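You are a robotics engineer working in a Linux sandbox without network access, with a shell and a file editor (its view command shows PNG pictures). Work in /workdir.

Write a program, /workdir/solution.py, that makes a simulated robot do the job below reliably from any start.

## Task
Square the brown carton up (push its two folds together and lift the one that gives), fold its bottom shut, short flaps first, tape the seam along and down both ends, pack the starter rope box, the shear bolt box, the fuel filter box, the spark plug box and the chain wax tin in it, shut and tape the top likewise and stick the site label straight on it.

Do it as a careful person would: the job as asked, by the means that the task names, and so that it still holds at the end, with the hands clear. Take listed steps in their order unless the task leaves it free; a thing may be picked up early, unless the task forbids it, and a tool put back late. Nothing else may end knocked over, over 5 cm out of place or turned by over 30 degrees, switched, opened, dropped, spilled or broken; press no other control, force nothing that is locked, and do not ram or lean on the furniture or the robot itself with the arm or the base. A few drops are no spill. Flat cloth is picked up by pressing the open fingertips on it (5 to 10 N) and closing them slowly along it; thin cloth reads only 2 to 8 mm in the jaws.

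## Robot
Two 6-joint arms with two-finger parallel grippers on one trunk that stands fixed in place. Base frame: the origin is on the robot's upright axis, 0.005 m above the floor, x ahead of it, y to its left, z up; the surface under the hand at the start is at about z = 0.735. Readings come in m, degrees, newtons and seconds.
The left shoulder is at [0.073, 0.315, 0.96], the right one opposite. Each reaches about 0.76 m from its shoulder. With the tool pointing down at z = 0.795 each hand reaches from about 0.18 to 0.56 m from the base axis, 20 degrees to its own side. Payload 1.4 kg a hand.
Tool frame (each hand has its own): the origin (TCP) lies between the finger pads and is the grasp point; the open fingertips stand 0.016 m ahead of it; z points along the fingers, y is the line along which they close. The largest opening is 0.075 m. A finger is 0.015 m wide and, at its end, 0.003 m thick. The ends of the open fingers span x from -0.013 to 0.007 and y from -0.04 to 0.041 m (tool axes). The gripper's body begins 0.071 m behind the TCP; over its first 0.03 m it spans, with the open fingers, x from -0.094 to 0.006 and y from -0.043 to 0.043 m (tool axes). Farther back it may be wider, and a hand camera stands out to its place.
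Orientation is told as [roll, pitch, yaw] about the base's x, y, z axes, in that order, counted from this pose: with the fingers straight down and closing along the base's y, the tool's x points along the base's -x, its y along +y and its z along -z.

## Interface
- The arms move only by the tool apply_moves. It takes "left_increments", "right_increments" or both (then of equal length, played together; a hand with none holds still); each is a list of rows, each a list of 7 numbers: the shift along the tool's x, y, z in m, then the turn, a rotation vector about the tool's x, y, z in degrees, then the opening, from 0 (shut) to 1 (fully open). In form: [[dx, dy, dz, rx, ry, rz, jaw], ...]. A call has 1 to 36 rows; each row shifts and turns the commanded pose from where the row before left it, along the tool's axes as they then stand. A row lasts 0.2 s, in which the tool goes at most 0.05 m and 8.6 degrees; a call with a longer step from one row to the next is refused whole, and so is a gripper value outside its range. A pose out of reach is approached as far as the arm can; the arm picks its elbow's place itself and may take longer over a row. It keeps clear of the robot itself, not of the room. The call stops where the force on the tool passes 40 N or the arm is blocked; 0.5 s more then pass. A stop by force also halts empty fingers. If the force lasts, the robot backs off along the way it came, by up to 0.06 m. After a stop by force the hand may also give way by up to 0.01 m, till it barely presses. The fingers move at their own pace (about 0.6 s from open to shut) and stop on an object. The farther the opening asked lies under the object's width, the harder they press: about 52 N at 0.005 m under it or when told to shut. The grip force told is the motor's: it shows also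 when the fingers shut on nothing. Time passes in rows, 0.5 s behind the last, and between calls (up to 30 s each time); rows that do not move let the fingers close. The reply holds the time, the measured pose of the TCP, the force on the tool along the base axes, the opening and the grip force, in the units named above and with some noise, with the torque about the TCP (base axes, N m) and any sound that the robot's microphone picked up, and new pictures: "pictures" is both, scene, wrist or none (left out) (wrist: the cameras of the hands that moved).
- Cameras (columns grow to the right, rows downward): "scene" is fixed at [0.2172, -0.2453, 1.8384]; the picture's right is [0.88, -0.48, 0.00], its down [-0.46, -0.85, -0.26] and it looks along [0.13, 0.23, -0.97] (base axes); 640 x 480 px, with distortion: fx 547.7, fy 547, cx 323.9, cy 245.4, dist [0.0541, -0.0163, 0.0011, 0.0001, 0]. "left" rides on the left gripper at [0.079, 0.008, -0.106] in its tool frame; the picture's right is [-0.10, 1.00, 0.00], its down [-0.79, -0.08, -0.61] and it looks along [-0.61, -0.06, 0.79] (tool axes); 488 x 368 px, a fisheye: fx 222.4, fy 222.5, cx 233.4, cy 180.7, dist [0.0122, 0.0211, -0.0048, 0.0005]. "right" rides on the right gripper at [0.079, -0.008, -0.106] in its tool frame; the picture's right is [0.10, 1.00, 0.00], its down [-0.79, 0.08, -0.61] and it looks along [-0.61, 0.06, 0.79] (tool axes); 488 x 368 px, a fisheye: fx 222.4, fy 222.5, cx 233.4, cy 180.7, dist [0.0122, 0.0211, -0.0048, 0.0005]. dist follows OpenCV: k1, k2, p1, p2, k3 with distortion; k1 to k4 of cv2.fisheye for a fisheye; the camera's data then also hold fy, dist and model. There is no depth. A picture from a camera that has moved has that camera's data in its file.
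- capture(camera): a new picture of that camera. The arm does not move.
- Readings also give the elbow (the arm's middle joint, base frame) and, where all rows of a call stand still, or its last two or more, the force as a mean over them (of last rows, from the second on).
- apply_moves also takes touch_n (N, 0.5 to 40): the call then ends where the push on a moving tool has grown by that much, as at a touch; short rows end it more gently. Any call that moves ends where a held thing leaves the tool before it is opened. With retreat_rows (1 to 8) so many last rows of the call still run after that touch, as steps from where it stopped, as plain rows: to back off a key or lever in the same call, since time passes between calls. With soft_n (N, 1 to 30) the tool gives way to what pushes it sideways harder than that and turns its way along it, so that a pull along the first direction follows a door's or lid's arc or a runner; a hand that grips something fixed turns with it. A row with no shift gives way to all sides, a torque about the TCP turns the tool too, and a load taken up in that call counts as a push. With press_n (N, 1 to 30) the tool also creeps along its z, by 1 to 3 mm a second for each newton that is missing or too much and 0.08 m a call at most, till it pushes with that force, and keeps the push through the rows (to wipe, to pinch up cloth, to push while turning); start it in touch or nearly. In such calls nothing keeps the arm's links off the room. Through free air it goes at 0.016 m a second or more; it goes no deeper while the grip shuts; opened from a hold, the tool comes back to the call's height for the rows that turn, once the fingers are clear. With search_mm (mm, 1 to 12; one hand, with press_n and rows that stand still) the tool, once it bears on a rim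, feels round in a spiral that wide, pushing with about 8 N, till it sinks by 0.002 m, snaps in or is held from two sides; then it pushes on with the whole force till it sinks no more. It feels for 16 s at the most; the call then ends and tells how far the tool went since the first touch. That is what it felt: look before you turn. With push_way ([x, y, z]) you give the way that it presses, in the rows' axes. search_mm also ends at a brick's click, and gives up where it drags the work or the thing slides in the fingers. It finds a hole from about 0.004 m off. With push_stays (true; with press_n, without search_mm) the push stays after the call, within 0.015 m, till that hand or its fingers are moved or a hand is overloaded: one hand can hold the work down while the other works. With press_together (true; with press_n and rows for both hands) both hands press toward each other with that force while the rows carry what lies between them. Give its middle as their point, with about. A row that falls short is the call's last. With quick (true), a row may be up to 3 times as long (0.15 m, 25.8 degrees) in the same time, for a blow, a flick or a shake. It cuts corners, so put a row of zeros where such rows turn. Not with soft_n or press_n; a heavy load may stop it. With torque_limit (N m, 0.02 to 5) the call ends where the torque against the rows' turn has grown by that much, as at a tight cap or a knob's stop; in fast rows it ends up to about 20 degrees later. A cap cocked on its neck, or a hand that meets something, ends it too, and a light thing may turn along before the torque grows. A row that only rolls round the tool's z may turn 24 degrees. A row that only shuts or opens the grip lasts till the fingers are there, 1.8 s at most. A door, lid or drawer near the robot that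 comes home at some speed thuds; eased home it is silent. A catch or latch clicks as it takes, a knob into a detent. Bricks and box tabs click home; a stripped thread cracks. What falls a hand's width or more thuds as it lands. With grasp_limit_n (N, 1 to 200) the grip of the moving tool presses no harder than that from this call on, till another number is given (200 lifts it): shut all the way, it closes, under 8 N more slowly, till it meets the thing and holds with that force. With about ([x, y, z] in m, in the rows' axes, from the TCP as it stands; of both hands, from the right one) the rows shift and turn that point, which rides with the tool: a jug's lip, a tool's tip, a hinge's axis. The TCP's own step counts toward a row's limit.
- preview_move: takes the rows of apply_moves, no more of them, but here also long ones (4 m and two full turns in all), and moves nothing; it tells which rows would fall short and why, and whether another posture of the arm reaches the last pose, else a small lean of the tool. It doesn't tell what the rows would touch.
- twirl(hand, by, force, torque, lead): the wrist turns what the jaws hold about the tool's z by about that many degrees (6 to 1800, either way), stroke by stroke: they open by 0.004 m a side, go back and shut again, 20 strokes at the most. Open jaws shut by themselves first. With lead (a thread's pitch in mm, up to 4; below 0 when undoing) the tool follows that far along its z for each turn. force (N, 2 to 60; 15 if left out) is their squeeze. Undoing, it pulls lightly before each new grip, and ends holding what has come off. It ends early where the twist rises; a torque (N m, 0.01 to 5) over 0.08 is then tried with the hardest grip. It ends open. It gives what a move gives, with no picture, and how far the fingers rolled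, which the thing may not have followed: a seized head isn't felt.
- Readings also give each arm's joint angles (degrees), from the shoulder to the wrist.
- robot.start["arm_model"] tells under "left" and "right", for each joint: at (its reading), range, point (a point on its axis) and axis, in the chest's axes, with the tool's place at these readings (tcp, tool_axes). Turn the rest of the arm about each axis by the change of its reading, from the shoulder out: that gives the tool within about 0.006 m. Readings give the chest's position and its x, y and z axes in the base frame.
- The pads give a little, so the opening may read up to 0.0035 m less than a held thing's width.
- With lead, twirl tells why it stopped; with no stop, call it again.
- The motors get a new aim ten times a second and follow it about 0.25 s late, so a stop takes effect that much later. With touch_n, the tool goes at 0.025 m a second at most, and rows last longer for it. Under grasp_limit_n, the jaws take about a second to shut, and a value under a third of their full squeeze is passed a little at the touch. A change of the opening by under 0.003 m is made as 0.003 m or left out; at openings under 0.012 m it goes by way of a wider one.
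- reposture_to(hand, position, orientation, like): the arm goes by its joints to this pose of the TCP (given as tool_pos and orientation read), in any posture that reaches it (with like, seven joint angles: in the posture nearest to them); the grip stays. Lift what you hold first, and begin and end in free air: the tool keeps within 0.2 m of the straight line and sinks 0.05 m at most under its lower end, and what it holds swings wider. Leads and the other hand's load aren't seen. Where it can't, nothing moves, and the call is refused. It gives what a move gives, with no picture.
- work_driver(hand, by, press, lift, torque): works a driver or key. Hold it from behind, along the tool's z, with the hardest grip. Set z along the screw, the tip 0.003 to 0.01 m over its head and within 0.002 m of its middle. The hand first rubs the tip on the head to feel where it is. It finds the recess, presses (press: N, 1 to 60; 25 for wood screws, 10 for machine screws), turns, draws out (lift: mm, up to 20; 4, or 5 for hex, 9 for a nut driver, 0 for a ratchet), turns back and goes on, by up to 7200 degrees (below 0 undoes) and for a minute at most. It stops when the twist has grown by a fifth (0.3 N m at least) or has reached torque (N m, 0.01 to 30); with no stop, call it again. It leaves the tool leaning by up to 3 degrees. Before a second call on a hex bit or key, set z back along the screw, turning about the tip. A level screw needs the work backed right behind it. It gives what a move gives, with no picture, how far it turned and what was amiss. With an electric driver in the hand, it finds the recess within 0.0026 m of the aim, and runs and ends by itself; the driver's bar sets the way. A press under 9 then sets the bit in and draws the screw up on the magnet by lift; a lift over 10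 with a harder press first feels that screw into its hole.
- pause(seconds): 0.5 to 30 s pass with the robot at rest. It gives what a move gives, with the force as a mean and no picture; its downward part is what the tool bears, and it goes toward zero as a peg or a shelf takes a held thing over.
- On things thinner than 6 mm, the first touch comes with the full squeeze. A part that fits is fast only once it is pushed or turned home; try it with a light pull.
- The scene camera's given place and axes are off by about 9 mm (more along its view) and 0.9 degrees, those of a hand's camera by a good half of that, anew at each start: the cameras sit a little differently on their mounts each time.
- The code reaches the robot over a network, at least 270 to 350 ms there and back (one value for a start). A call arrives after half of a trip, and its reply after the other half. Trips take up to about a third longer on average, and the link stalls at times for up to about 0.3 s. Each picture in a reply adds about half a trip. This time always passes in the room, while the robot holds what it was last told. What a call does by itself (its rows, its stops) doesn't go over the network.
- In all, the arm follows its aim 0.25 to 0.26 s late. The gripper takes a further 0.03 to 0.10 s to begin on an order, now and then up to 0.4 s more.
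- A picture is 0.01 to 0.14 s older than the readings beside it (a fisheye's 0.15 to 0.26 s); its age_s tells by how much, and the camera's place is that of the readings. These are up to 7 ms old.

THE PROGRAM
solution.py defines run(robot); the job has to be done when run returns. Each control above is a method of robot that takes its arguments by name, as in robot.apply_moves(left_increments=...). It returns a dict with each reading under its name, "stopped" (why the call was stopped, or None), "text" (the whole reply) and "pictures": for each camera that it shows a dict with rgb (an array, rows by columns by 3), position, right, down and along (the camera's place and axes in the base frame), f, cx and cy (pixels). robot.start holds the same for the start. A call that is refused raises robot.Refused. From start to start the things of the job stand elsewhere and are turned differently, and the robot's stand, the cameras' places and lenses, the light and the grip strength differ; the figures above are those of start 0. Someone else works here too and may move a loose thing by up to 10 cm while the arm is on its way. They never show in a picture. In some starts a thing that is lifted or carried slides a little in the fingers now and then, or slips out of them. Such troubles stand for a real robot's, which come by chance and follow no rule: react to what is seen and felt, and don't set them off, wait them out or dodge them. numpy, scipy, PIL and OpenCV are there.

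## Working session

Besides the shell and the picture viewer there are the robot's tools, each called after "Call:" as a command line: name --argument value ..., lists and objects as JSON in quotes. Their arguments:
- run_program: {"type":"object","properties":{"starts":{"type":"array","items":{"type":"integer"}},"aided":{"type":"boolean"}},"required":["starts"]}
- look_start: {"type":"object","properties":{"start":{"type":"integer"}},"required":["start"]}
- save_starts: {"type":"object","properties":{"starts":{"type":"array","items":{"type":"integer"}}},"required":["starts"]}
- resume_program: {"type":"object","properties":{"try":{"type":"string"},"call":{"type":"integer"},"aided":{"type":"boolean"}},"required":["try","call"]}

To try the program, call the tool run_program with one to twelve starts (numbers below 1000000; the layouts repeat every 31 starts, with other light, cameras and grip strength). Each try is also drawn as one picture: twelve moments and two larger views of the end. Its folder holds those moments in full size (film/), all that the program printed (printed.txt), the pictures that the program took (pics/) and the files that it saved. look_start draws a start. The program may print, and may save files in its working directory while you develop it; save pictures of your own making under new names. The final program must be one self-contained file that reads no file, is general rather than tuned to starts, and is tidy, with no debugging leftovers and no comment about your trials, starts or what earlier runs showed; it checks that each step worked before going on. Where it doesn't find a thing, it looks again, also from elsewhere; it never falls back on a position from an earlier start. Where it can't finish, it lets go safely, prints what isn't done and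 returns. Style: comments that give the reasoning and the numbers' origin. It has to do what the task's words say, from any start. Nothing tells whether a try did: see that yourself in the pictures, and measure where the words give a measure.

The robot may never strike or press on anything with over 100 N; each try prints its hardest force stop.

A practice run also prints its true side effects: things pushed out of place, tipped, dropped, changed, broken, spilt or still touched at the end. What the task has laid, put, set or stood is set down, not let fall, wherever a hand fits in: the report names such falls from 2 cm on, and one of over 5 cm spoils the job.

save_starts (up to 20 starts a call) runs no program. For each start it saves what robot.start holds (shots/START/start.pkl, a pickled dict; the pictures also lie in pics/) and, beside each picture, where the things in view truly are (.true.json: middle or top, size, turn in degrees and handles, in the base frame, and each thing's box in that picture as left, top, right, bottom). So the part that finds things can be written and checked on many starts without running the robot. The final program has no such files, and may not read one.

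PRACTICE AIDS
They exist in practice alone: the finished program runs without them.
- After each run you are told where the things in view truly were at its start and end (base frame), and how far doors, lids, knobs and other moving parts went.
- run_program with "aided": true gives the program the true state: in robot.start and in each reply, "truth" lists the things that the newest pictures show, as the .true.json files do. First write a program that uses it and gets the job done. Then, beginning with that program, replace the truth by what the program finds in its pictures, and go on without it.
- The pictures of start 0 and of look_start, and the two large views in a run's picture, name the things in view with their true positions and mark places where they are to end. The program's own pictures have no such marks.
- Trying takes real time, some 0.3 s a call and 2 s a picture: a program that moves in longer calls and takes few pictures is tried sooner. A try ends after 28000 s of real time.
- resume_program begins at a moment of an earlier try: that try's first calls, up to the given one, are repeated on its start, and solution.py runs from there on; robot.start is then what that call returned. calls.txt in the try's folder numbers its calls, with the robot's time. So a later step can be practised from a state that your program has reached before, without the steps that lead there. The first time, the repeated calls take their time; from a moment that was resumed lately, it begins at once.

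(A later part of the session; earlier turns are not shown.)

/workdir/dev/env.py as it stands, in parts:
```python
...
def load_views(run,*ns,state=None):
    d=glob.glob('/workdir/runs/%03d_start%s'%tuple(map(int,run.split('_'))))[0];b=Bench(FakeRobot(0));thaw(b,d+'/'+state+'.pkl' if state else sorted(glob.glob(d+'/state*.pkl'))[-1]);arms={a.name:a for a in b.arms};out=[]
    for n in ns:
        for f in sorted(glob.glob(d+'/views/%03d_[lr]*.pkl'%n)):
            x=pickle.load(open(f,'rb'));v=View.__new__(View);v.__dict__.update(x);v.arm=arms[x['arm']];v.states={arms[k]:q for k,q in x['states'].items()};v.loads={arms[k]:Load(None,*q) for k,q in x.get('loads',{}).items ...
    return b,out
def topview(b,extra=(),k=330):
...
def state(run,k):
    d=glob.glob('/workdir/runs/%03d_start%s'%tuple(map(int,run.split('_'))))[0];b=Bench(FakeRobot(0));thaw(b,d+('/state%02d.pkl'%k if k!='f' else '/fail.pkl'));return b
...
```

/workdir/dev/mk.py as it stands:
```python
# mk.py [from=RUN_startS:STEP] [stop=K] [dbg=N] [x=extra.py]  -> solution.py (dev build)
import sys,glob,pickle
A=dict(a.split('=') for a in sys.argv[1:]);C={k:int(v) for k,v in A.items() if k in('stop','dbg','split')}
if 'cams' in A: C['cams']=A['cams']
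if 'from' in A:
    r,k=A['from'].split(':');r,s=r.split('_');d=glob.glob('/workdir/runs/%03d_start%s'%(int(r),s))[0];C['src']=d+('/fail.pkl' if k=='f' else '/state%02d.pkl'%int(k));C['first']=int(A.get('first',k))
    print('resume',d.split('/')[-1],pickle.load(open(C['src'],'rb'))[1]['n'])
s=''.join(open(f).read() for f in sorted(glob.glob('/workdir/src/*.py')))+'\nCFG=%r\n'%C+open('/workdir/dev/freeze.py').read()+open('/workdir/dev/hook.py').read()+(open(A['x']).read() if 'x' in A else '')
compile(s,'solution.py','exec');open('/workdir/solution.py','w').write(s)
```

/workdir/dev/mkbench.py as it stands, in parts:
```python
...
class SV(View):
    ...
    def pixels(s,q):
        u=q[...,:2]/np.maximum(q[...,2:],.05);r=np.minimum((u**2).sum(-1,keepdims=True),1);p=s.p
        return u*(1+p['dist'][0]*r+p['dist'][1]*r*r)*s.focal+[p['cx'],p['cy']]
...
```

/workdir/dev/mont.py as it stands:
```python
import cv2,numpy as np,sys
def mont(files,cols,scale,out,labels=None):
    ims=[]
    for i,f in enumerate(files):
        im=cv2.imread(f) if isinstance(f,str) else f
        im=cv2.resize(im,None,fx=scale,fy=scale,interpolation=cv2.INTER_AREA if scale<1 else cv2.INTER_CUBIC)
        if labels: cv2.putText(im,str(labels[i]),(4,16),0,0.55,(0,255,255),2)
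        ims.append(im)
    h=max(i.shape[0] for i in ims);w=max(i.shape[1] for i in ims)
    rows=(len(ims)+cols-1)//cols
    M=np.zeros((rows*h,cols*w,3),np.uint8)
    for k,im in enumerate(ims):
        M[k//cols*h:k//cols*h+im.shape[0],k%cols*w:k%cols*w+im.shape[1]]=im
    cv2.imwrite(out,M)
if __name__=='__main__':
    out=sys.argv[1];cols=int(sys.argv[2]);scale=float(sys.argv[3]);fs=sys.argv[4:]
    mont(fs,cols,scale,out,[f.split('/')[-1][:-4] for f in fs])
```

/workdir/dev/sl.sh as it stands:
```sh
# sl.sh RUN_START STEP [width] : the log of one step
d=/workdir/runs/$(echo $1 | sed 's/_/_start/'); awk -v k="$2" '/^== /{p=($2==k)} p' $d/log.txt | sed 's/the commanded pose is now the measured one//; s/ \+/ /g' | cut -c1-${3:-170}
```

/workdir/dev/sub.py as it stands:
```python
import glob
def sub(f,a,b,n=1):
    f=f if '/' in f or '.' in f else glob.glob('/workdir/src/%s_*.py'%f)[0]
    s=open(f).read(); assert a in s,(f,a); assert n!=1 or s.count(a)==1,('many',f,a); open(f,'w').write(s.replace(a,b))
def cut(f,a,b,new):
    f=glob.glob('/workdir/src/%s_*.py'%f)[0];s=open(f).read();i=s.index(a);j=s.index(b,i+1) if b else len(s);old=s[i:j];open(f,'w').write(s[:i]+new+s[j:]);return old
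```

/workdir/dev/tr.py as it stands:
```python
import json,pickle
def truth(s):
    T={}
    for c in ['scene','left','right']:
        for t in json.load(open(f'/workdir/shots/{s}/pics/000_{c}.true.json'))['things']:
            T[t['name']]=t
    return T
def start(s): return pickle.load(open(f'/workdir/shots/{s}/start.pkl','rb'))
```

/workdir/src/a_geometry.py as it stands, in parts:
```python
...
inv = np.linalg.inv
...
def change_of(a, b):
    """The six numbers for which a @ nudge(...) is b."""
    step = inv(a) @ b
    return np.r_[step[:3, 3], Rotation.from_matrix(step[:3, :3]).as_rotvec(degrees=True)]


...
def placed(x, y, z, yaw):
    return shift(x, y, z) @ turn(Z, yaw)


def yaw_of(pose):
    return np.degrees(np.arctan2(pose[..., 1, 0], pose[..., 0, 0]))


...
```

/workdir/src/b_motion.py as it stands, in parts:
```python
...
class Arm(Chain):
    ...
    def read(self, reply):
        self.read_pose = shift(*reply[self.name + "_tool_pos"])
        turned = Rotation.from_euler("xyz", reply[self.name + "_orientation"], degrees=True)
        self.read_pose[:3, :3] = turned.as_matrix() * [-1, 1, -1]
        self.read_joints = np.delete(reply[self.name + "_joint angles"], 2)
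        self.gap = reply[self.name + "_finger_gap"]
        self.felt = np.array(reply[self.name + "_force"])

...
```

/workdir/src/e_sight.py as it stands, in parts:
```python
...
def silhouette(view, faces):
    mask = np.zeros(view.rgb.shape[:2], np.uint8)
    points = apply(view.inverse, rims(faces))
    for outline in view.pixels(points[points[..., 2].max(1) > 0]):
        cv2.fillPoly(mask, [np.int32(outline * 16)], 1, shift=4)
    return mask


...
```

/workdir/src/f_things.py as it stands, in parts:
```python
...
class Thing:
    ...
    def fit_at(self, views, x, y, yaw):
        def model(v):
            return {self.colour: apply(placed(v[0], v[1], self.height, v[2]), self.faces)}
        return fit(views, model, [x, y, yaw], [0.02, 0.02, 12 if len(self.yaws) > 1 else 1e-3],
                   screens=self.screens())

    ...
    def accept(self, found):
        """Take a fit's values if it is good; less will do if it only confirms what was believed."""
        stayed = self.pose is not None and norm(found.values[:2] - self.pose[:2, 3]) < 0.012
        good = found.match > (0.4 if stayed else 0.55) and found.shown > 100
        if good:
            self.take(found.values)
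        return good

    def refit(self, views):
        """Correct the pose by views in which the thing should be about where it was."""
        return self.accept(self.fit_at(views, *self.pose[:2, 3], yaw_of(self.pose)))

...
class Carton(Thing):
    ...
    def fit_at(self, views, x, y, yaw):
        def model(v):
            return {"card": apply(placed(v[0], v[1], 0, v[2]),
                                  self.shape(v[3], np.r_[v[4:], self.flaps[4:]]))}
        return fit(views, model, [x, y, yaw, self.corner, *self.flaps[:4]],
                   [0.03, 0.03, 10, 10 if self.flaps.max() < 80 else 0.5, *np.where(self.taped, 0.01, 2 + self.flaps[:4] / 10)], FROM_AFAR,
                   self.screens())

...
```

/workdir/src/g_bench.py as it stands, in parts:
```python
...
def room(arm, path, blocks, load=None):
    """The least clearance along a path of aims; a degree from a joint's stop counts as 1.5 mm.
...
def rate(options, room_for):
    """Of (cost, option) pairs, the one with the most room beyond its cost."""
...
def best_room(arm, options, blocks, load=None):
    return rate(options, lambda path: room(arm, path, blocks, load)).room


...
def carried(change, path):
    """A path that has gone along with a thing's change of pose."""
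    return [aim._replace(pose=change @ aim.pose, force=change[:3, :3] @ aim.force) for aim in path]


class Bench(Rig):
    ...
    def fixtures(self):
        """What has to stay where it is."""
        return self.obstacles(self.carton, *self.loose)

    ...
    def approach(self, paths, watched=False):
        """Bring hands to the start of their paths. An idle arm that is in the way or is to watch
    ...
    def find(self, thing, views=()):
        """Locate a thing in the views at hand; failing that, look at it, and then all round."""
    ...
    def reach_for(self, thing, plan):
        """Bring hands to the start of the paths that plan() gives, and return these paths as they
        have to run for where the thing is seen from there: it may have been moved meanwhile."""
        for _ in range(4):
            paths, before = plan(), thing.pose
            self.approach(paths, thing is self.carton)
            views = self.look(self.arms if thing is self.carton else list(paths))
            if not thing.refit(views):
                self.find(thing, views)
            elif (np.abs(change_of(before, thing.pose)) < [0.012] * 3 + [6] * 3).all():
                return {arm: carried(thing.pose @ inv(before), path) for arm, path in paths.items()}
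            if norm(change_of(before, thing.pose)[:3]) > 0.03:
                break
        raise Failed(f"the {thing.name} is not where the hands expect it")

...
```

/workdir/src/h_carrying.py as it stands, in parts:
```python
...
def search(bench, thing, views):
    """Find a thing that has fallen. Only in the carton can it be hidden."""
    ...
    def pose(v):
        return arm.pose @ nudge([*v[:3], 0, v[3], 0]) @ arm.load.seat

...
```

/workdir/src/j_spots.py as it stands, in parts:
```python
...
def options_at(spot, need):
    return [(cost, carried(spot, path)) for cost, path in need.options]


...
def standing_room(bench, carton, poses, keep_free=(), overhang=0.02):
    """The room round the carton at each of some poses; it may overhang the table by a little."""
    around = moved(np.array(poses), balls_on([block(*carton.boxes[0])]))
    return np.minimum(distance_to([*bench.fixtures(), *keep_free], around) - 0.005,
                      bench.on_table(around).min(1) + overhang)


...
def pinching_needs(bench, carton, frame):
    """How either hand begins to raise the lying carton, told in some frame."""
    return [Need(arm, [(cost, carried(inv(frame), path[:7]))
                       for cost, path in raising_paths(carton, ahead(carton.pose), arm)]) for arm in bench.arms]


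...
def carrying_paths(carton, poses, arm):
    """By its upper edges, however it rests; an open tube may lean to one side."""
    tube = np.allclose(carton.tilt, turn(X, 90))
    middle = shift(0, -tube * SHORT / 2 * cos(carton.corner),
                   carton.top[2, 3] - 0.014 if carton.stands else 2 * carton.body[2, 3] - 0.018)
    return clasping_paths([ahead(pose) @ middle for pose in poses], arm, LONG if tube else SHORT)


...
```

```bash
cd /workdir && ls -d runs/141_start99* 2>/dev/null || ls; ls */141_start99 2>/dev/null | head; cat dev/pv.py | head -30; cat dev/env.py
```

```text
runs/141_start99
calls.txt
fail.pkl
film
film.png
log.txt
pics
printed.txt
solution.py
state00.pkl
state01.pkl
# pv.py size RUN_START:n[lrs],n.. ... : chosen pictures of several runs -> v/a.png
import sys;exec(open('/workdir/dev/env.py').read())
S=int(sys.argv[1]);ims=[];lab=[]
for a in sys.argv[2:]:
    run,ns=a.split(':');d=glob.glob('/workdir/runs/%03d_start%s'%tuple(map(int,run.split('_'))))[0]
    for n in ns.split(','):
        c=n.lstrip('0123456789') or 'lrs'
        for f in sorted(glob.glob(d+'/views/%03d_[%s]*.pkl'%(int(n.rstrip('lrs')),c))):
            im=pickle.load(open(f,'rb'))['rgb'][...,::-1];ims.append(cv2.resize(np.ascontiguousarray(im if 'scene' in f else im[::-1,::-1]),(S,S*3//4),interpolation=cv2.INTER_AREA));lab.append(run.split('_')[1]+':'+os.path.basename(f)[:5])
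mont(ims,min(len(ims),1560//S),1,'/workdir/v/a.png',lab)
# exec'd by offline scripts: loads src + helpers
import sys,glob,pickle,time,os,json
sys.path.insert(0,'/workdir/dev')
for _f in sorted(glob.glob('/workdir/src/*.py')): exec(compile(open(_f).read(),_f,'exec'))
from tr import truth,start
from mont import mont
np.set_printoptions(precision=3,suppress=True,linewidth=200)
def load_survey(s,cal=True):
    d=glob.glob('/workdir/runs/042_start%d'%s)[0];st,A=pickle.load(open(d+'/survey.pkl','rb'));arms={}
    for n,a in A.items():
        arms[n]=Arm(n,start(s));arms[n].__dict__.update({k:x for k,x in a.items() if k!='shoulder'})
    views=[]
    for x in st:
        v=View.__new__(View);v.__dict__.update(x);v.arm=arms[x['arm']];v.states={arms[n]:q for n,q in x['states'].items()};v.loads={};views.append(v)
    arms=list(arms.values())
    if cal:
        for a,(z,m,sh,cl) in zip(arms,pickle.load(open(d+'/cal.pkl','rb'))): a.zero_error=z;a.mount=m;a.shoulder=shift(*sh-.74*Z);a.cloud=cl-.74*Z
    for v in views: v.place()
    for a in arms: a.grey=balance([v for v in views if v.arm is a])
    return views,arms,d
def drawpoly(im,v,P,col,k=1,closed=True):
    P=np.asarray(P,float);Q=np.vstack([np.linspace(a,b,8) for a,b in zip(P,np.roll(P,-1,0))]);uv=v.pixels(apply(inv(v.pose),Q))
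    cv2.polylines(im,[np.int32(((uv+.5)*k-.5)*16)],True,col,1,cv2.LINE_AA,4)
def big(v,k): return cv2.resize(v.rgb[...,::-1],None,fx=k,fy=k,interpolation=cv2.INTER_CUBIC)

def outline(im,v,faces,col=(255,0,255)):
    cv2.drawContours(im,cv2.findContours(silhouette(v,faces),cv2.RETR_LIST,cv2.CHAIN_APPROX_NONE)[0],-1,col,1)
class FakeRobot:
    class Refused(Exception): pass
    def __init__(s,n): s.start=start(n)
def replay_survey(s):
    views,arms,d=load_survey(s,False);b=Bench(FakeRobot(s));b.left,b.right=b.arms=arms;it=iter(views)
    for v in views:v.maps={}
    b.swing=lambda *a,**k:None;b.look=lambda *a:[next(it),next(it)]
    b.survey();del b.swing,b.look;return b,views
def fake_bench(s):
    f='/workdir/dev/benches/%d.pkl'%s
    if os.path.exists(f):
        b=Bench(FakeRobot(s));thaw(b,f);return b
    b=Bench(FakeRobot(s));T=truth(s);z0=[t for t in T.values() if 'box' in t['name']][0]['foot_top_z'][0]
    for a in b.arms: a.shoulder=Chain(a.side,z0).shoulder;a.aim=Aim(a.links(SURVEY[-1])[-1],0);a.gap=0
    I=T['brown carton inside'];b.carton.pose=placed(*I['top'][:2],0,I['yaw'])@shift(.075,.045)
    for t in b.things[2:]:
        n=[k for k in T if k.endswith(t.name)]
        if n: t.pose=placed(*T[n[0]]['centre'][:2],t.height,T[n[0]]['yaw']+90*(t is b.label))
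    return b
exec(open('/workdir/dev/freeze.py').read())
def LOG(*a): pass
def DBG(*a): pass
def STATE(*a): return ""
CFG={}
def dry(b,verbose=False):
    "make a bench run without a robot: moves succeed at once, things are where expected"
    global gauge,fit,coloured,seam_is_covered
    b.rows=0
    for t in b.loose:
        if t.arm is None: t.arm=b.right if t is b.gun or t.round else b.left
    def call(control,**k):
        b.rows+=max([len(v) for n,v in k.items() if n.endswith('increments')]+[0])+4;G.n+=1
        for a in b.arms:
            q=a.joints_for(shift(*.02*unit(a.aim.force)*(norm(a.aim.force)>18))@a.aim.pose)[0];a.read_joints=q-a.zero_error-a.strain(q,a.aim)[1]
            if a.aim.gap>0 or not a.load.blocks: a.gap=a.aim.gap
            if 'grasp_limit_n' in k and a.name+'_increments' in k and a.aim.gap==0:
                t=min([t for t in b.things if t.pose is not None],key=lambda t:distance_to(t.blocks(),np.r_[a.tip,0][None]));a.gap=getattr(t,'width',.003)
        return {'stopped':None,'heard':''}
    def move(paths,speed=.12,rest=0,**k):
        r=Rig.move(b,paths,speed,rest,**k);G.n-=1;b.rows-=4;call('',**k,**{a.name+'_increments':[] for a in paths});f=sys._getframe(1)
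        return dict(r,heard='rip rip'+' snap'*('cut' in (f.f_locals.get('part'),f.f_back.f_locals.get('part'))))
    b.move=move;b.call=call;b.look=lambda *a:[None]
    Thing.refit=lambda *a,**k:True;Thing.best_fit=lambda *a:Fit(0,1,1,1);gauge=lambda *a:None;coloured=lambda *a:-1;seam_is_covered=lambda *a:True;fit=lambda *a:Fit(np.zeros(4),1,999,0)
    return b
def load_views(run,*ns,state=None):
    d=glob.glob('/workdir/runs/%03d_start%s'%tuple(map(int,run.split('_'))))[0];b=Bench(FakeRobot(0));thaw(b,d+'/'+state+'.pkl' if state else sorted(glob.glob(d+'/state*.pkl'))[-1]);arms={a.name:a for a in b.arms};out=[]
    for n in ns:
        for f in sorted(glob.glob(d+'/views/%03d_[lr]*.pkl'%n)):
            x=pickle.load(open(f,'rb'));v=View.__new__(View);v.__dict__.update(x);v.arm=arms[x['arm']];v.states={arms[k]:q for k,q in x['states'].items()};v.loads={arms[k]:Load(None,*q) for k,q in x.get('loads',{}).items()};v.place();out.append(v)
    return b,out
def topview(b,extra=(),k=330):
    im=np.full((int(.95*k),int(1.6*k),3),40,np.uint8)
    def px(P): P=np.asarray(P);return np.int32(np.c_[(.85-P[:,1])*k,(.95-P[:,0])*k])
    def hull(bl): return cv2.convexHull(px(apply(bl[0],np.array(list(itertools.product((-1,1),repeat=3)))*bl[1])))
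    if b.table is not None: cv2.fillPoly(im,[px(apply(b.table,TABLE_TOP[0]))],(110,110,110))
    C=dict(white=(230,230,230),card=(100,150,190),gun=(60,60,220),blue=(255,80,0),red=(0,0,255),green=(0,200,0),yellow=(0,230,230),orange=(0,130,255))
    for t in b.things:
        for bl in t.blocks(): cv2.fillPoly(im,[hull(bl)],C[t.colour])
    for bl in list(extra)+CHEST: cv2.polylines(im,[hull(bl)],True,(255,0,255),1)
    return im
def state(run,k):
    d=glob.glob('/workdir/runs/%03d_start%s'%tuple(map(int,run.split('_'))))[0];b=Bench(FakeRobot(0));thaw(b,d+('/state%02d.pkl'%k if k!='f' else '/fail.pkl'));return b
def watch(b):
    "dry bench that prints the least distance between the arms in two-handed moves"
    m=b.move
    def mv(paths,speed=.12,**k):
        if speed<.2 and max(map(len,paths.values()))>1:
            P={a:paths.get(a,[a.aim]) for a in b.arms};n=max(map(len,P.values()));d=[]
            for i in range(n):
                l,r=(P[a][min(i,len(P[a])-1)] for a in b.arms);A,B=(arm_balls(a.links(a.joints_for(x.pose)[0]),x.gap or 0,a.load) for a,x in zip(b.arms,(l,r)))
                d.append((norm(A[:,None,:3]-B[:,:3])-A[:,3:]-B[:,3]).min())
            if min(d)<.005: print('   arms apart',np.round(np.array(d)*1e3).astype(int))
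        return m(paths,speed,**k)
    b.move=mv;return b
def TRUE(*a): return ""
class G: n=0;seen={};truth={}
def INSIDE(*a): return ""
def apart(b,l,r,ld=Load(),who=False):
    A,B=(arm_balls(a.links(a.joints_for(x.pose)[0]),x.gap or 0,L) for a,x,L in zip(b.arms,(l,r),(Load(),ld)));D=norm(A[:,None,:3]-B[:,:3])-A[:,3:]-B[:,3]
    i,j=np.unravel_index(D.argmin(),D.shape)
    return (int(D.min()*1e3),A[i,3],B[j,3]) if who else int(D.min()*1e3)
def scene_px(p,P):
    R=np.array([p['right'],p['down'],p['along']]);q=(np.asarray(P,float)-p['position'])@R.T;u=q[...,:2]/q[...,2:];r=np.minimum((u**2).sum(-1,keepdims=True),1)
    return u*(1+p['dist'][0]*r+p['dist'][1]*r*r)*[p['f'],p['fy']]+[p['cx'],p['cy']]
def scene_overlay(s,b):
    p=start(s)['pictures']['scene'];im=np.ascontiguousarray(p['rgb'][...,::-1]);z=(.96-b.left.shoulder[2,3])*Z
    for F in (apply(b.table,TABLE_TOP),apply(b.leaflet.pose,LEAFLET_SHEET)): cv2.polylines(im,[np.int32(scene_px(p,rims(F)[0]+z))],True,(255,0,255),2)
    return im
def sent(a,x):
    q=a.joints_for(x.pose)[0];return x._replace(pose=a.links(q+GIVE*a.torques(a.links(q),apply(x.pose,x.at),x.force))[-1])
```

```bash
cd /workdir && python3 dev/pv.py 390 141_99:72,79,83,85 && ls runs/141_start99/film runs/141_start99/views | head -80 | tr '\n' ' '; sed -n 70,80p runs/141_start99/calls.txt | cut -c1-250
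```

```text
runs/141_start99/film: 00_0s.png 01_19s.png 02_41s.png 03_79s.png 04_100s.png 05_123s.png 06_170s.png 07_205s.png 08_291s.png 09_346s.png 10_455s.png 11_490s.png  runs/141_start99/views: 002_left.pkl 002_right.pkl 004_left.pkl 004_right.pkl 006_left.pkl 006_right.pkl 008_left.pkl 008_right.pkl 010_left.pkl 010_right.pkl 012_left.pkl 012_right.pkl 014_left.pkl 014_right.pkl 016_left.pkl 016_right.pkl 018_left.pkl 018_right.pkl 020_left.pkl 028_left.pkl 030_left.pkl 030_right.pkl 032_left.pkl 032_right.pkl 034_left.pkl 042_left.pkl 044_left.pkl 044_right.pkl 046_left.pkl 046_right.pkl 048_left.pkl 048_right.pkl 057_left.pkl 057_right.pkl 059_left.pkl 059_right.pkl 061_left.pkl 061_right.pkl 065_left.pkl 065_right.pkl 067_left.pkl 067_right.pkl 072_left.pkl 072_right.pkl 079_left.pkl 079_right.pkl 083_left.pkl 083_right.pkl 085_left.pkl 085_right.pkl 087_left.pkl 089_left.pkl 091_left.pkl 093_left.pkl 095_right.pkl 097_right.pkl 099_right.pkl 101_right.pkl 106_left.pkl 106_right.pkl 110_left.pkl 110_right.pkl 114_left.pkl 114_right.pkl 116_left.pkl 70 276.2 s apply_moves
71 282.4 s apply_moves
72 283.4 s apply_moves
73 285.5 s apply_moves
74 289.9 s apply_moves
75 290.9 s apply_moves
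76 299.2 s apply_moves
77 301.1 s apply_moves
78 304.6 s apply_moves
79 305.7 s apply_moves
80 311.4 s apply_moves
```

View /workdir/v/a.png

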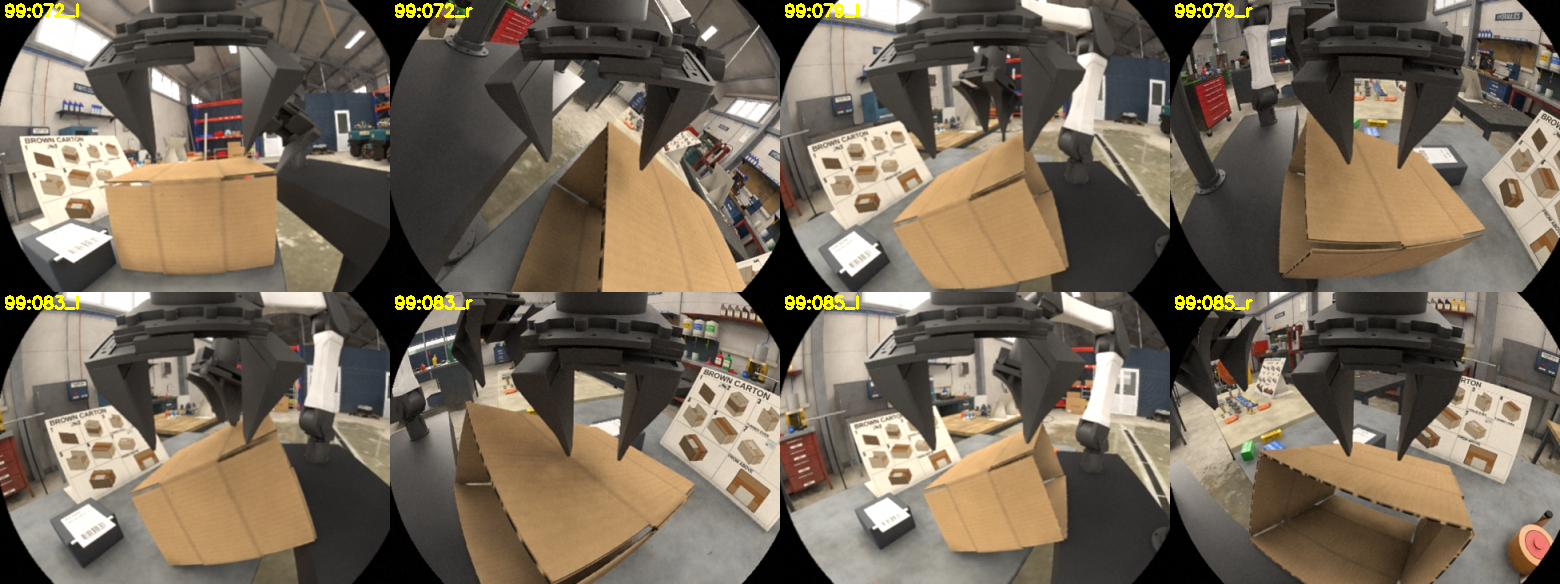

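```bash
cd /workdir && cat > dev/dips.py <<'E'
import glob,re,collections
res=collections.defaultdict(list)
for f in sorted(glob.glob('/workdir/runs/1[0-9][0-9]_*/log.txt')):
    L=open(f).read().split('\n');run=f.split('/')[-2].replace('_start','_')
    step=None;tip=None;g=None;pin=None
    for l in L:
        if l.startswith('=='): step=int(l.split()[1]);tip=None
        if l.strip().startswith('tip ['):
            tip=l;g=None
        if tip and 'astride' in l:
            arm='l' if "['left']" in tip else 'r'
            g=int(re.search(r'\|%s .*? g(\d+)'%arm,l).group(1));pos=re.search(r'brown=\[(.*?)\]',l);pos=pos and pos.group(1)
        if tip and 'pinched' in l and g: pin=int(re.search(r'\|%s .*? g(\d+)'%arm,l).group(1))
        if tip and g and 'became' in l:
            a,b=map(float,l.split()[1:3]);res[(step,min((46,53,62,74),key=lambda x:abs(x-g)))].append((run,a>=b-.02,pin,pos));tip=None
for k in sorted(res):
    v=res[k];print(k,len(v),sum(x[1] for x in v),'FAIL',[(x[0],x[2]) for x in v if not x[1]], [(x[0],x[2],x[3]) for x in v] if k[1]>60 else '')
E
python3 dev/dips.py; grep -n "CHEST" src/[a-d]*.py | head -5; sh dev/sl.sh 137_68 2 160 | head -30
```

```text
src/d_shapes.py:79:CHEST = [block(-0.15, 0.17, -0.43, 0.43, 0.03, 0.115), block(-0.12, 0.1, -0.07, 0.07, -0.7, 1),
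== 2 stand it on end #43 t=135 cpu=20
 tip [ 0.32 -0.175] -90 ['right'] 0.004263
 fit #46 carton [ 0.349 -0.177] [-87 89 0 0 -1 -1] m0.82 1186 d[0 4 1] lw=87 brown=[0.355, -0.175] -87
 > astride #47 t=172 |l e[0 0 1] 0d F[ 0 -2 -3] g0 |r e[-2 1 -2] 1d F[-2 1 1] g73 lw=87 brown=[0.355, -0.175] -87
 > pinched #49 t=177 |l e[0 0 1] 0d F[ 0 1 -2] g0 |r e[8 6 8] 2d F[0 1 0] g27 bbf=-4 lw=84 brown=[0.371, -0.17] -90
 became 0.8908 0.4318
 fit #53 carton [ 0.333 -0.169] [-88 83 0 -1 -1 -2] m0.89 1891 d[13 6 2] lw=82 brown=[0.261, -0.157] -89Traceback (most recent call last):
  File "/workdir/dev/dips.py", line 7, in <module>
    if l.startswith('=='): step=int(l.split()[1]);tip=None
                                ~~~^^^^^^^^^^^^^^
ValueError: invalid literal for int() with base 10: 'END'
```

```bash
cd /workdir && sed -i "s/step=int(l.split()\[1\])/step=l.split()[1]/" dev/dips.py && python3 dev/dips.py; sed -n 76,84p src/d_shapes.py
```

```text
('2', 46) 6 6 FAIL [] 
('2', 53) 22 22 FAIL [] 
('2', 62) 17 17 FAIL [] [('111_0', 21, '0.384, -0.071'), ('111_4', 24, '0.4, -0.178'), ('117_2', 20, '0.492, 0.122'), ('117_8', 23, '0.445, -0.195'), ('124_13', 22, '0.484, -0.195'), ('124_16', 21, '0.484, -0.076'), ('124_18', 23, '0.489, -0.098'), ('124_21', 21, '0.403, 0.01'), ('126_28', 23, '0.459, 0.07'), ('133_47', 21, '0.491, -0.076'), ('133_59', 24, '0.459, 0.069'), ('137_75', 21, '0.48, -0.193'), ('141_106', 23, '0.482, -0.199'), ('141_80', 21, '0.486, -0.099'), ('141_83', 20, '0.396, 0.012'), ('141_87', 20, '0.488, -0.091'), ('141_88', 21, '0.488, -0.117')]
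('2', 74) 32 29 FAIL [('130_37', 30), ('141_99', 30), ('141_99', 18)] [('106_20', 29, '0.394, -0.097'), ('106_29', 28, '0.375, -0.164'), ('106_4', 26, '0.381, -0.18'), ('111_29', 26, '0.374, -0.165'), ('117_10', 28, '0.408, -0.054'), ('117_3', 30, '0.458, -0.105'), ('117_6', 30, '0.359, -0.171'), ('124_11', 26, '0.392, 0.134'), ('124_15', 26, '0.413, -0.097'), ('124_19', 27, '0.461, -0.105'), ('126_25', 28, '0.478, -0.095'), ('126_26', 29, '0.484, -0.117'), ('130_35', 27, '0.381, -0.178'), ('130_37', 30, '0.354, -0.175'), ('130_38', 29, '0.44, -0.097'), ('130_40', 26, '0.452, -0.151'), ('130_42', 27, '0.391, 0.13'), ('131_37', 28, '0.388, -0.193'), ('133_53', 28, '0.413, -0.035'), ('133_60', 26, '0.373, -0.167'), ('133_73', 26, '0.389, 0.133'), ('137_62', 27, '0.381, -0.073'), ('137_63', 27, '0.476, -0.015'), ('137_66', 26, '0.386, -0.177'), ('137_68', 27, '0.355, -0.175'), ('137_72', 28, '0.404, -0.058'), ('141_71', 30, '0.452, -0.151'), ('141_77', 28, '0.43, -0.078'), ('141_81', 27, '0.465, -0.104'), ('141_82', 27, '0.362, -0.113'), ('141_99', 30, '0.359, -0.144'), ('141_99', 18, '0.356, -0.097')]
('7', 46) 3 3 FAIL [] 
('7', 53) 20 20 FAIL [] 
('7', 62) 31 31 FAIL [] [('109_20', 19, '0.418, -0.054'), ('110_20', 19, '0.439, -0.054'), ('111_0', 18, '0.367, 0.003'), ('111_29', 18, '0.415, 0.004'), ('111_7', 18, '0.424, -0.018'), ('117_1', 19, '0.457, 0.043'), ('117_3', 20, '0.401, -0.024'), ('117_8', 19, '0.399, -0.051'), ('117_9', 20, '0.427, -0.077'), ('124_19', 17, '0.426, -0.049'), ('126_23', 18, '0.431, 0.049'), ('126_28', 20, '0.425, -0.049'), ('130_32', 18, '0.458, 0.047'), ('130_33', 17, '0.462, 0.022'), ('130_35', 19, '0.377, 0.004'), ('130_42', 21, '0.409, 0.102'), ('133_43', 20, '0.431, 0.052'), ('133_48', 18, '0.422, 0.031'), ('133_60', 18, '0.423, -0.048'),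 ('134_54', 20, '0.464, -0.099'), ('135_54', 20, '0.464, -0.1'), ('137_62', 17, '0.383, -0.024'), ('137_63', 18, '0.461, 0.047'), ('137_66', 17, '0.403, -0.046'), ('137_68', 19, '0.414, -0.126'), ('137_69', 17, '0.414, -0.019'), ('137_70', 19, '0.407, -0.075'), ('137_72', 19, '0.427, -0.002'), ('141_77', 17, '0.403, 0.022'), ('141_80', 20, '0.478, -0.045'), ('141_81', 17, '0.404, 0.006')]
('7', 74) 14 14 FAIL [] [('117_10', 24, '0.406, 0.069'), ('117_5', 25, '0.493, -0.144'), ('124_11', 23, '0.417, 0.095'), ('124_21', 23, '0.422, 0.023'), ('126_26', 17, '0.417, -0.002'), ('126_30', 22, '0.404, 0.074'), ('130_36', 25, '0.489, -0.146'), ('130_38', 24, '0.414, 0.003'), ('133_53', 25, '0.426, 0.046'), ('133_54', 24, '0.481, -0.1'), ('133_61', 24, '0.403, 0.075'), ('133_73', 22, '0.401, 0.124'), ('137_64', 22, '0.436, 0.065'), ('137_67', 25, '0.492, -0.146')]
    balls_along([-0.01, 0, -0.125], [0.07, 0, -0.125], 0.012),  # the camera's stalk
    [[0.086, 0, -0.115, 0.026]]])  # the camera
# The robot's beam, mast and shoulders, with the distance that it keeps from them.
CHEST = [block(-0.15, 0.17, -0.43, 0.43, 0.03, 0.115), block(-0.12, 0.1, -0.07, 0.07, -0.7, 1),
         block(0, 0.13, 0.24, 0.36, 0, 0.28), block(0, 0.13, -0.36, -0.24, 0, 0.28)]


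def body_balls(frames):
    """Balls that outline palm, wrist and forearm."""
```

```bash
cd /workdir && cp -r src /tmp/src_bak21 && python3 - <<'E'
exec(open('/workdir/dev/sub.py').read())
sub('e','''    for outline in view.pixels(points[points[..., 2].max(1) > 0]):
''','''    points = points[points[..., 2].max(1) > 0]
    # The part of a face that is behind the camera is cut off, by drawing it toward the foremost point.
    foremost = np.take_along_axis(points, points[..., 2:].argmax(1)[:, None], 1)
    behind = np.minimum(points[..., 2:], 0)
    for outline in view.pixels(points + (foremost - points) * behind / (behind - foremost[..., 2:])):
''')
sub('f','''        good = found.match > (0.4 if stayed else 0.55) and found.shown > 100
''','''        good = found.match > (0.4 if stayed else 0.55) and found.shown > (70 if stayed else 100)
''')
sub('g','''            if not thing.refit(views):
                self.find(thing, views)
            elif (np.abs(change_of(before, thing.pose)) < [0.012] * 3 + [6] * 3).all():
                return {arm: carried(thing.pose @ inv(before), path) for arm, path in paths.items()}
''','''            in_sight = thing.refit(views)
            if not in_sight:
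                self.find(thing, views)
            if (np.abs(change_of(before, thing.pose)) < [0.012] * 3 + [6] * 3).all():
                paths = {arm: carried(thing.pose @ inv(before), path) for arm, path in paths.items()}
                if not in_sight:
                    self.approach(paths)
                return paths
''')
E
cat > /tmp/t.py <<'E'
exec(open('/workdir/dev/env.py').read())
import re
L=open('/workdir/runs/141_start92/log.txt').read()
print([l[:90] for l in L.split('\n') if 'gun NO' in l][:3])
n=int(re.search(r'fit #(\d+) \S*\s?gun NO',L).group(1))
b,v=load_views('141_92',n,state='state05')
print(b.gun.fit_at(v,*b.gun.pose[:2,3],yaw_of(b.gun.pose)))
E
python3 /tmp/t.py; sh dev/sl.sh 130_37 2 170 | head -20; python3 dev/mk.py from=141_99:2 stop=3 dbg=1 split=3 cams=both
```

```text
['  fit #143 tape gun NO [ 0.654 -0.235] [-29] m0.00 0 d[0 0 0] ', '  fit #143 tape gun NO [ 0.654 -0.235] [-29] m0.00 0 d[0 0 0] ', '  fit #143 tape gun NO [ 0.635 -0.225] [-30] m0.00 0 d[-19  10  -1] ']
Fit(values=array([  0.654,  -0.235, -28.66 ]), match=np.float64(0.6855188102749165), shown=np.float64(621.7873551520379), doubt=array([0.001, 0.001, 0.409]))
== 2 stand it on end #43 t=143 cpu=27
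 tip [ 0.32 -0.175] -90 ['right'] 0.005254
 fit #46 carton [ 0.347 -0.179] [-88 85 0 1 0 -2] m0.86 1231 d[-2 2 0] lw=87 brown=[0.354, -0.175] -88
 > astride #47 t=187 |l e[-1 -1 0] 0d F[ 0 0 -1] g0 |r e[-2 0 -5] 1d F[-3 0 -1] g74 lw=87 brown=[0.354, -0.175] -88
 > pinched #49 t=192 |l e[-1 -1 0] 0d F[-1 -1 -2] g0 |r e[8 7 8] 3d F[-1 0 1] g30 bbf=-6 lw=85 brown=[0.364, -0.171] -91
 !! #50 {'stopped': 'stopped in row 12 (right hand): the held thing left the tool; '} |l e[-1 -1 0] 0d F[-1 0 -2] g0 |r e[40 5 96] 1d F[ 0 -1 0] g7
 FAILED #51 a move ended early (stopped in row 12 (right hand): the held thing left the tool; )
 became 0.2648 0.8165
 fit #55 carton [ 0.334 -0.186] [-91 79 0 2 1 -1] m0.78 1369 d[-13 -7 -3] lw=81 brown=[0.341, -0.174] -91
 FAILED #55 the carton did not tip over
 FAILED #57 there is no room to tip the carton
 FAILED #59 there is no room to tip the carton
 FAILED #61 there is no room to tip the carton
 FAILED #63 there is no room to tip the carton
 FAILED #65 there is no room to tip the carton
needed:1195 <- choose:1200 <- tip_over:2012 <- stand_up:2562 <- persist:1476 <- run:2709
 > fail #68 t=370 |l e[-1 0 -9] 1d F[1 1 1] g0 |r e[-1 0 1] 1d F[0 1 1] g40 lw=81 brown=[0.341, -0.174] -91
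resume 141_start99 57
```

Call:
resume_program --try "141_start99" --call 57 --aided true

```text
start 99: the program ran to its end; ended at 333 s after 50 calls; force stops 0; side effects: none; picture: runs/142_start99/film.png
truly, at the start (base frame, m): brown carton middle [0.339, -0.128, 0.75], turned -89.0 degrees; starter rope box middle [0.447, 0.28, 0.76], turned 78.0 degrees; brown carton inside top [0.294, -0.128, 0.827], turned -89.0 degrees; shear bolt box middle [0.419, 0.166, 0.763], turned -9.0 degrees; fuel filter box middle [0.389, 0.079, 0.767], turned -55.0 degrees; spark plug box middle [0.301, 0.1, 0.761], turned -90.0 degrees; chain wax tin middle [0.166, -0.647, 0.766], turned -74.0 degrees; site label middle [0.542, -0.002, 0.823], turned -105.0 degrees; brown carton back wall middle [0.341, -0.277, 0.759], turned to 178.0 degrees (shut 90.0, open 0.0); brown carton back top flap middle [0.429, -0.276, 0.759], turned to 0.0 degrees (shut 90.0, open 0.0); brown carton back bottom flap middle [0.252, -0.278, 0.759], turned to 0.0 degrees (shut 90.0, open 0.0); brown carton front top flap middle [0.428, -0.127, 0.75], turned to 0.0 degrees (shut 90.0, open 0.0); red tape gun middle [0.303, -0.524, 0.777], turned -7.0 degrees; brown carton front bottom flap middle [0.25, -0.129, 0.75], turned to 0.0 degrees (shut 90.0, open 0.0); brown carton left wall middle [0.339, -0.092, 0.757], turned to 2.0 degrees (shut 90.0, open 0.0); brown carton left top flap middle [0.423, -0.092, 0.757], turned to 0.0 degrees (shut 90.0, open 0.0)
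truly, at the end (base frame, m): brown carton middle [0.239, -0.136, 0.875], turned -97.0 degrees; starter rope box middle [0.447, 0.28, 0.76], turned 78.0 degrees; brown carton inside top [0.315, -0.145, 0.919], turned -97.0 degrees; shear bolt box middle [0.419, 0.166, 0.763], turned -9.0 degrees; fuel filter box middle [0.387, 0.368, 0.767], turned 47.0 degrees; spark plug box middle [0.508, 0.369, 0.761], turned -26.0 degrees; chain wax tin middle [0.166, -0.647, 0.766], turned -74.0 degrees; site label middle [0.542, -0.002, 0.823], turned -105.0 degrees; brown carton right bottom flap middle [0.295, -0.275, 0.96], turned to -0.0 degrees (shut 90.0, open 0.0); brown carton left bottom flap middle [0.325, -0.053, 0.96], turned to -0.0 degrees (shut 90.0, open 0.0); brown carton front bottom flap middle [0.239, -0.136, 0.964], turned to 1.1 degrees (shut 90.0, open 0.0); brown carton back bottom flap middle [0.381, -0.192, 0.964], turned to 0.6 degrees (shut 90.0, open 0.0); brown carton right wall middle [0.295, -0.275, 0.875], turned to 75.2 degrees (shut 90.0, open 0.0); brown carton left wall middle [0.325, -0.053, 0.875], turned to 75.2 degrees (shut 90.0, open 0.0); brown carton back wall middle [0.381, -0.192, 0.875], turned to 104.8 degrees (shut 90.0, open 0.0); brown carton right top flap middle [0.295, -0.275, 0.79], turned to 0.0 degrees (shut 90.0, open 0.0)
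truly, parts that move: brown carton back wall turns from 90 (shut) to 0 (open) degrees: 178 at the start, 45 to 178 on the way, 104.8 at the end; brown carton back top flap turns from 90 (shut) to 0 (open) degrees: 0 at the start, 0 to 0 on the way, 0 at the end; brown carton back bottom flap turns from 90 (shut) to 0 (open) degrees: 0 at the start, -8.3 to 0.6 on the way, 0.6 at the end; brown carton front top flap turns from 90 (shut) to 0 (open) degrees: 0 at the start, 0 to 0.4 on the way, 0.4 at the end; brown carton front bottom flap turns from 90 (shut) to 0 (open) degrees: 0 at the start, 0 to 1.2 on the way, 1.1 at the end; brown carton left wall turns from 90 (shut) to 0 (open) degrees: 2 at the start, 2 to 135 on the way, 75.2 at the end; brown carton left top flap turns from 90 (shut) to 0 (open) degrees: 0 at the start, -0.1 to 0 on the way, -0.1 at the end; brown carton left bottom flap turns from 90 (shut) to 0 (open) degrees: 0 at the start, 0 to 0 on the way, -0 at the end
Once more, since there is no room to tip the carton.
Once more, since there is no room to tip the carton.
```

```bash
cd /workdir && cut -c1-190 runs/142_start99/log.txt | sed 's/|l e[^|]*|r/|r/' | tail -42
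```

```text
== 2 stand it on end #57 t=0 cpu=0
  fit #59 carton  [ 0.344 -0.17 ] [-84  86   2   0   1   0] m0.80 966 d[-1  1  0] lw=87 brown=[0.351, -0.167] -84
  > 3/15 #61 t=199 |r e[-1 -1 -2] 1d F[ 2 -2  0] g75 lw=87 brown=[0.351, -0.167] -84
  > 6/15 #63 t=203 |r e[1 1 1] 1d F[-2 -2  0] g75 lw=85 brown=[0.36, -0.191] -85
  > 9/15 #65 t=206 |r e[3 0 1] 0d F[ 0 -4 -1] g75 lw=85 brown=[0.374, -0.208] -86
  > 12/15 #67 t=209 |r e[1 0 0] 0d F[ 3 -7 -1] g75 lw=85 brown=[0.387, -0.195] -89
  > 15/15 #69 t=213 |r e[2 0 2] 0d F[ 1  0 -1] g75 lw=85 brown=[0.387, -0.196] -89
  fit #70 carton  [ 0.379 -0.204] [-89  83   2   0   1  -1] m0.79 986 d[-1 -4  1] lw=85 brown=[0.387, -0.196] -89
  FAILED #70 there is no room to tip the carton
  fit #74 carton  [ 0.378 -0.203] [-89  84   2   0   1  -1] m0.78 943 d[-1  1  0] lw=85 brown=[0.387, -0.196] -89
  > 3/15 #76 t=246 |r e[-2 -3 -1] 1d F[ 2 -3  0] g75 lw=84 brown=[0.387, -0.196] -89
  > 6/15 #78 t=249 |r e[2 1 0] 0d F[ 3 -6  0] g75 lw=82 brown=[0.387, -0.193] -89
  > 9/15 #80 t=252 |r e[ 0  1 -1] 0d F[ 3 -5 -1] g75 lw=82 brown=[0.387, -0.192] -92
  > 12/15 #82 t=255 |r e[ 2  0 -1] 0d F[ 2 -5  0] g75 lw=82 brown=[0.389, -0.191] -95
  > 15/15 #84 t=259 |r e[1 0 1] 0d F[ 0  1 -1] g75 lw=82 brown=[0.389, -0.191] -95
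  fit #85 carton  [ 0.381 -0.201] [-95  81   2   0   0  -2] m0.84 943 d[ 1 -1  1] lw=82 brown=[0.389, -0.191] -95
  FAILED #85 there is no room to tip the carton
  tip [ 0.3   -0.175] -96 ['right'] 0.007715
  fit #90 carton  [ 0.38  -0.201] [-95  81   1   0   1  -2] m0.85 1199 d[-1  0 -1] lw=82 brown=[0.389, -0.191] -95
  > astride #92 t=299 |r e[ 1 -1 -2] 1d F[-3  0 -1] g75 lw=82
  > pinched #95 t=306 |r e[11  3  8] 2d F[-1  1  0] g26 bbf=-8 lw=78 brown=[0.406, -0.185] -99
  > 3/15 #97 t=310 |r e[ 1 -6  1] 1d F[ 0 -1 -1] g15 bbf=-8 lw=75 brown=[0.394, -0.186] -99
  > 6/15 #99 t=316 |r e[ 0 -1 -6] 1d F[-1 -1 -4] g3 lw=75 brown=[0.351, -0.164] -97
  > 9/15 #101 t=320 |r e[5 2 2] 1d F[-2  0 -2] g3 lw=75 brown=[0.223, -0.133] -97
  > 12/15 #103 t=324 |r e[ 1 -1  4] 1d F[-1  0  2] g37 lw=75 brown=[0.239, -0.136] -97
  > 15/15 #105 t=328 |r e[ 1  0 -2] 0d F[-2 -1 -2] g37 lw=75 brown=[0.239, -0.136] -97
  became 0.8312 0.478
  fit #107 carton  [ 0.303 -0.163] [-96  75   1   0   1  -2] m0.83 1578 d[ 3 12  0] lw=75 brown=[0.239, -0.136] -97
== END #107 t=333
```

```bash
cd /workdir && cat > /tmp/t.py <<'E'
exec(open('/workdir/dev/env.py').read())
b=state('141_99',2);c=b.carton;blocks=b.fixtures()
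print(c.pose[:2,3],yaw_of(c.pose),c.corner, b.label.pose[:2,3], b.table[:2,3],yaw_of(b.table))
pin=pinching_needs(b,c,c.pose)
for yaw in (-78,-90,-102,-114):
  print('yaw',yaw)
  for x in np.arange(.32,.49,.04):
    row=[]
    for y in np.arange(-.3,0.01,.05):
        p=placed(x,y,0,yaw);s=standing_room(b,c,[p])[0]
        if s<.005: row.append('      -       ');continue
        car=min(best_room(a,carrying_paths(c,[p],a),blocks) for a in b.arms)
        r=[rate(options_at(p,n),lambda path:room(n.arm,path,blocks)) for n in pin]
        row.append('%3d '%max(car*1e3,-1)+' '.join('%2d/%-2d'%(q.option[0].gap*1e3,q.room*1e3) if q.option else '  .  ' for q in r)[:11])
    print('%.2f'%x,'|'.join(row))
cv2.imwrite('/workdir/v/a.png',topview(b,k=500))
E
python3 /tmp/t.py; sed -n 60,172p src/i_squaring.py
```

```text
[ 0.345 -0.171] -83.989290051451 84.77678231503725 [ 0.533 -0.001] [ 0.516 -0.267] -14.923778127264095
yaw -78
0.32       -       |      -       |      -       |      -       |      -       |      -       |      -       
0.36  15   .     .  | 15   .     .  | 15   .     .  | 13   .   74/15| 15   .   74/15|      -       |      -       
0.40  15   .     .  | 15   .   74/2 |      -       |      -       |      -       |      -       |      -       
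0.44  15   .   74/15| 15   .   74/15|      -       |      -       |      -       |      -       |      -       
0.48       -       |      -       |      -       |      -       |      -       |      -       |      -       
yaw -90
0.32  15   .     .  | 15   .     .  | 15   .     .  |      -       |      -       |      -       |      -       
0.36  15   .     .  | 15   .     .  | 15   .   74/3 |      -       |      -       |      -       |      -       
0.40  15   .     .  | 15   .   74/4 | 15   .   74/15|      -       |      -       |      -       |      -       
0.44  15   .   74/15| 15   .   74/15|      -       |      -       |      -       |      -       |      -       
0.48       -       | 15 74/13 62/15|      -       |      -       |      -       |      -       |      -       
yaw -102
0.32       -       |      -       |      -       |      -       |      -       |      -       |      -       
0.36  15   .     .  | 15   .     .  | 15   .   74/3 |      -       |      -       |      -       |      -       
0.40  15   .   74/13| 15 74/1  74/15| 15 74/15 74/13|      -       |      -       |      -       |      -       
0.44  15 74/9  74/15| 15 74/15 74/15| 15 53/15 53/15|      -       |      -       |      -       |      -       
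0.48  15 62/15 62/15| 15 46/15 53/15| 15 46/15 46/15|      -       |      -       |      -       |      -       
yaw -114
0.32       -       |      -       |      -       |      -       |      -       |      -       |      -       
0.36  15 74/0    .  | 15 74/12   .  | 15 62/15 74/7 | 15 53/15 74/6 |      -       |      -       |      -       
0.40  15 74/15 74/14| 15 53/15 74/15| 15 46/15 62/15|      -       |      -       |      -       |      -       
0.44  12 46/15 53/15| 15 46/15 46/15| 15 46/15 53/15|      -       |      -       |      -       |      -       
0.48   4 46/15 46/15| 15 46/15 46/15| 15 46/15 46/15|      -       |      -       |      -       |      -       
    else:
        paths = [pushing(*tilt) for tilt in ((32, 24), (34, 17), (29, 30))]
    return [(k / 1000, path) for k, path in enumerate(paths)]


def sliding_paths(start, end, arm):
    """A fingertip grips the card about three times as well as the table does."""
    for pitch, out, far in itertools.product((20, 30, 40, 5), (0.15, 0.11), (-0.03, 0.03)):
        def on(frame, height, force=NO_FORCE):
            return touching(frame, [-out * arm.side, far, 0.013 + height], hand(0 * Z, 90, pitch), force=force)
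        drag = 1.2 * unit(change_of(start, end)[:3]) - 2 * Z
        yield abs(pitch - 20) / 1e4 + (0.15 - out) / 50, [
            on(start, 0.09), on(start, 0), on(start, 0, -2 * Z), on(end, 0, drag), on(end, 0), on(end, 0.07)]


def squaring_needs(bench):
    fold = left_fold(np.eye(4))
    return [Need(arm, squaring_paths(fold, fold @ shift(SLIDE), 2, arm)) for arm in bench.arms]


def place_to_square_up(bench):
    """Where the flat carton should lie for both hands to have room at its folds, and one to raise it."""
    carton, blocks, across = bench.carton, bench.fixtures(), turn(Z, CROSSWISE)
    tube = carton.at(left_fold(across) @ shift(SLIDE + LONG / 2))
    tube.corner = 90
    needs = squaring_needs(bench)
    pinches = pinching_needs(bench, tube, across)

    def room_for(pose):
        # The near flaps may hang over the table's edge, but not the walls.
        spare = standing_room(bench, carton, [pose], overhang=0.055)[0] + 0.005
        if spare > 0:
            spare = min(spare, room_at(pose, needs, blocks) - 0.003)
        return min(spare, max(room_at(pose, [need], blocks) for need in pinches)) if spare > 0 else spare

    changes = itertools.product(np.arange(-5, 6) * 0.02, np.arange(-5, 3) * 0.025, (0, -8, 8))
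    return choose([(np.hypot(x, y) / 50 + abs(yaw) / 8000 + 0.004 * bool(x or y or yaw),
                    carton.pose @ placed(x, y, 0, yaw)) for x, y, yaw in changes], room_for,
                  "square the carton up")


def make_room(bench):
    """Put aside what lies round the carton, and slide it to where it can be squared up."""
    carton = bench.carton
    for _ in range(4):
        pose = place_to_square_up(bench)
        LOG('  slide', change_of(carton.pose, pose)[[0, 1, 5]])
        make_way(bench, [hull(carton, pose, -0.003)], pose, squaring_needs(bench))
        if np.allclose(pose, carton.pose):
            return
        bench.move(bench.reach_for_carton(lambda arm: sliding_paths(carton.pose, pose, arm),
                                        "slide the carton"), speed=0.06)
        carton.pose = pose
        bench.find(carton, bench.look())


def break_open(bench, stop, poke):
    """Push the flat carton's folds together and lift the right one. The card first comes up as one
    stiff plate, and gives at 12 to 20 N. Tells whether it did."""
    left, right = bench.arms
    way = bench.carton.pose[:3, :3]
    bench.move({arm: [arm.aim._replace(force=-3.5 * Z)] for arm in bench.arms})
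    poke = off(poke, (right.pose - right.aim.pose)[2, 3] * Z, way @ [-2, 0, -1])
    bench.move({right: [off(poke, 0.015 * way[:, 0]), poke]}, speed=0.02)

    def squeeze(*stages):
        """The left tips bear on the table, whose friction takes half the push."""
        with contextlib.suppress(Failed):  # a jolt, as in bend_over
            bench.move({left: [stop._replace(force=way @ (force * (X - Z) / 2 - 2 * Z)) for _, force in stages],
                        right: [off(poke, way @ (fold - flat), -force * way @ unit(fold))
                                for fold, force in stages]}, speed=0.05)
        return norm(left.tip - right.tip)

    flat = diagonal(bench.carton.corner)
    raised = unit(diagonal(36)) * norm(flat)
    rigid = squeeze((flat, 6), (raised, 7))
    gave = (bench.carton.corner > AJAR  # then it has given before
            or any(squeeze((raised, force)) < rigid - 0.008 for force in range(11, 27, 3)))
    LOG('gave', gave, norm(bench.right.aim.force), STATE(bench))
    if not gave:
        squeeze((raised, 7), (flat, 6), (flat, 0))
    return gave


def bend_over(bench, paths):
    """As the fold opens under the fingertip, a jolt may stop the call. The tube then stays between
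    the hands, which go on from the stage that they have reached."""
    for _ in range(4):
        stage = np.argmin([norm((aim.pose - bench.right.pose)[:3, 3]) for aim in paths[bench.right][:-3]])
        with contextlib.suppress(Failed):
            return bench.move({arm: path[stage:] for arm, path in paths.items()}, speed=0.06)
    raise Failed("the carton jams")


def square_up(bench):
    """Open the tube, and bend it so far past square that it springs back to square."""
    carton = bench.carton
    if carton.corner < NEARLY_FLAT:
        make_room(bench)
    goal = left_fold(carton.pose, carton.corner) @ shift(SLIDE * (carton.corner < 45))
    paths = bench.reach_for_carton(
        lambda arm: squaring_paths(left_fold(carton.pose, carton.corner), goal, carton.corner, arm),
        "square the carton up")
    bench.move({arm: path[:2] for arm, path in paths.items()}, speed=0.06, grasp_limit_n=200)
    flat = carton.corner < NEARLY_FLAT
    if not flat or break_open(bench, *(path[2] for path in paths.values())):
        bend_over(bench, {arm: path[2 + flat:] for arm, path in paths.items()})
        carton.corner, carton.pose = 85, goal @ shift(diagonal(85)[0] / 2)
    else:
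        bench.move({arm: path[1::-1] for arm, path in paths.items()}, speed=0.06)
    bench.find(carton, bench.look())
    if carton.corner < SQUARE_ENOUGH:
        raise Failed("the carton does not stay square")
```

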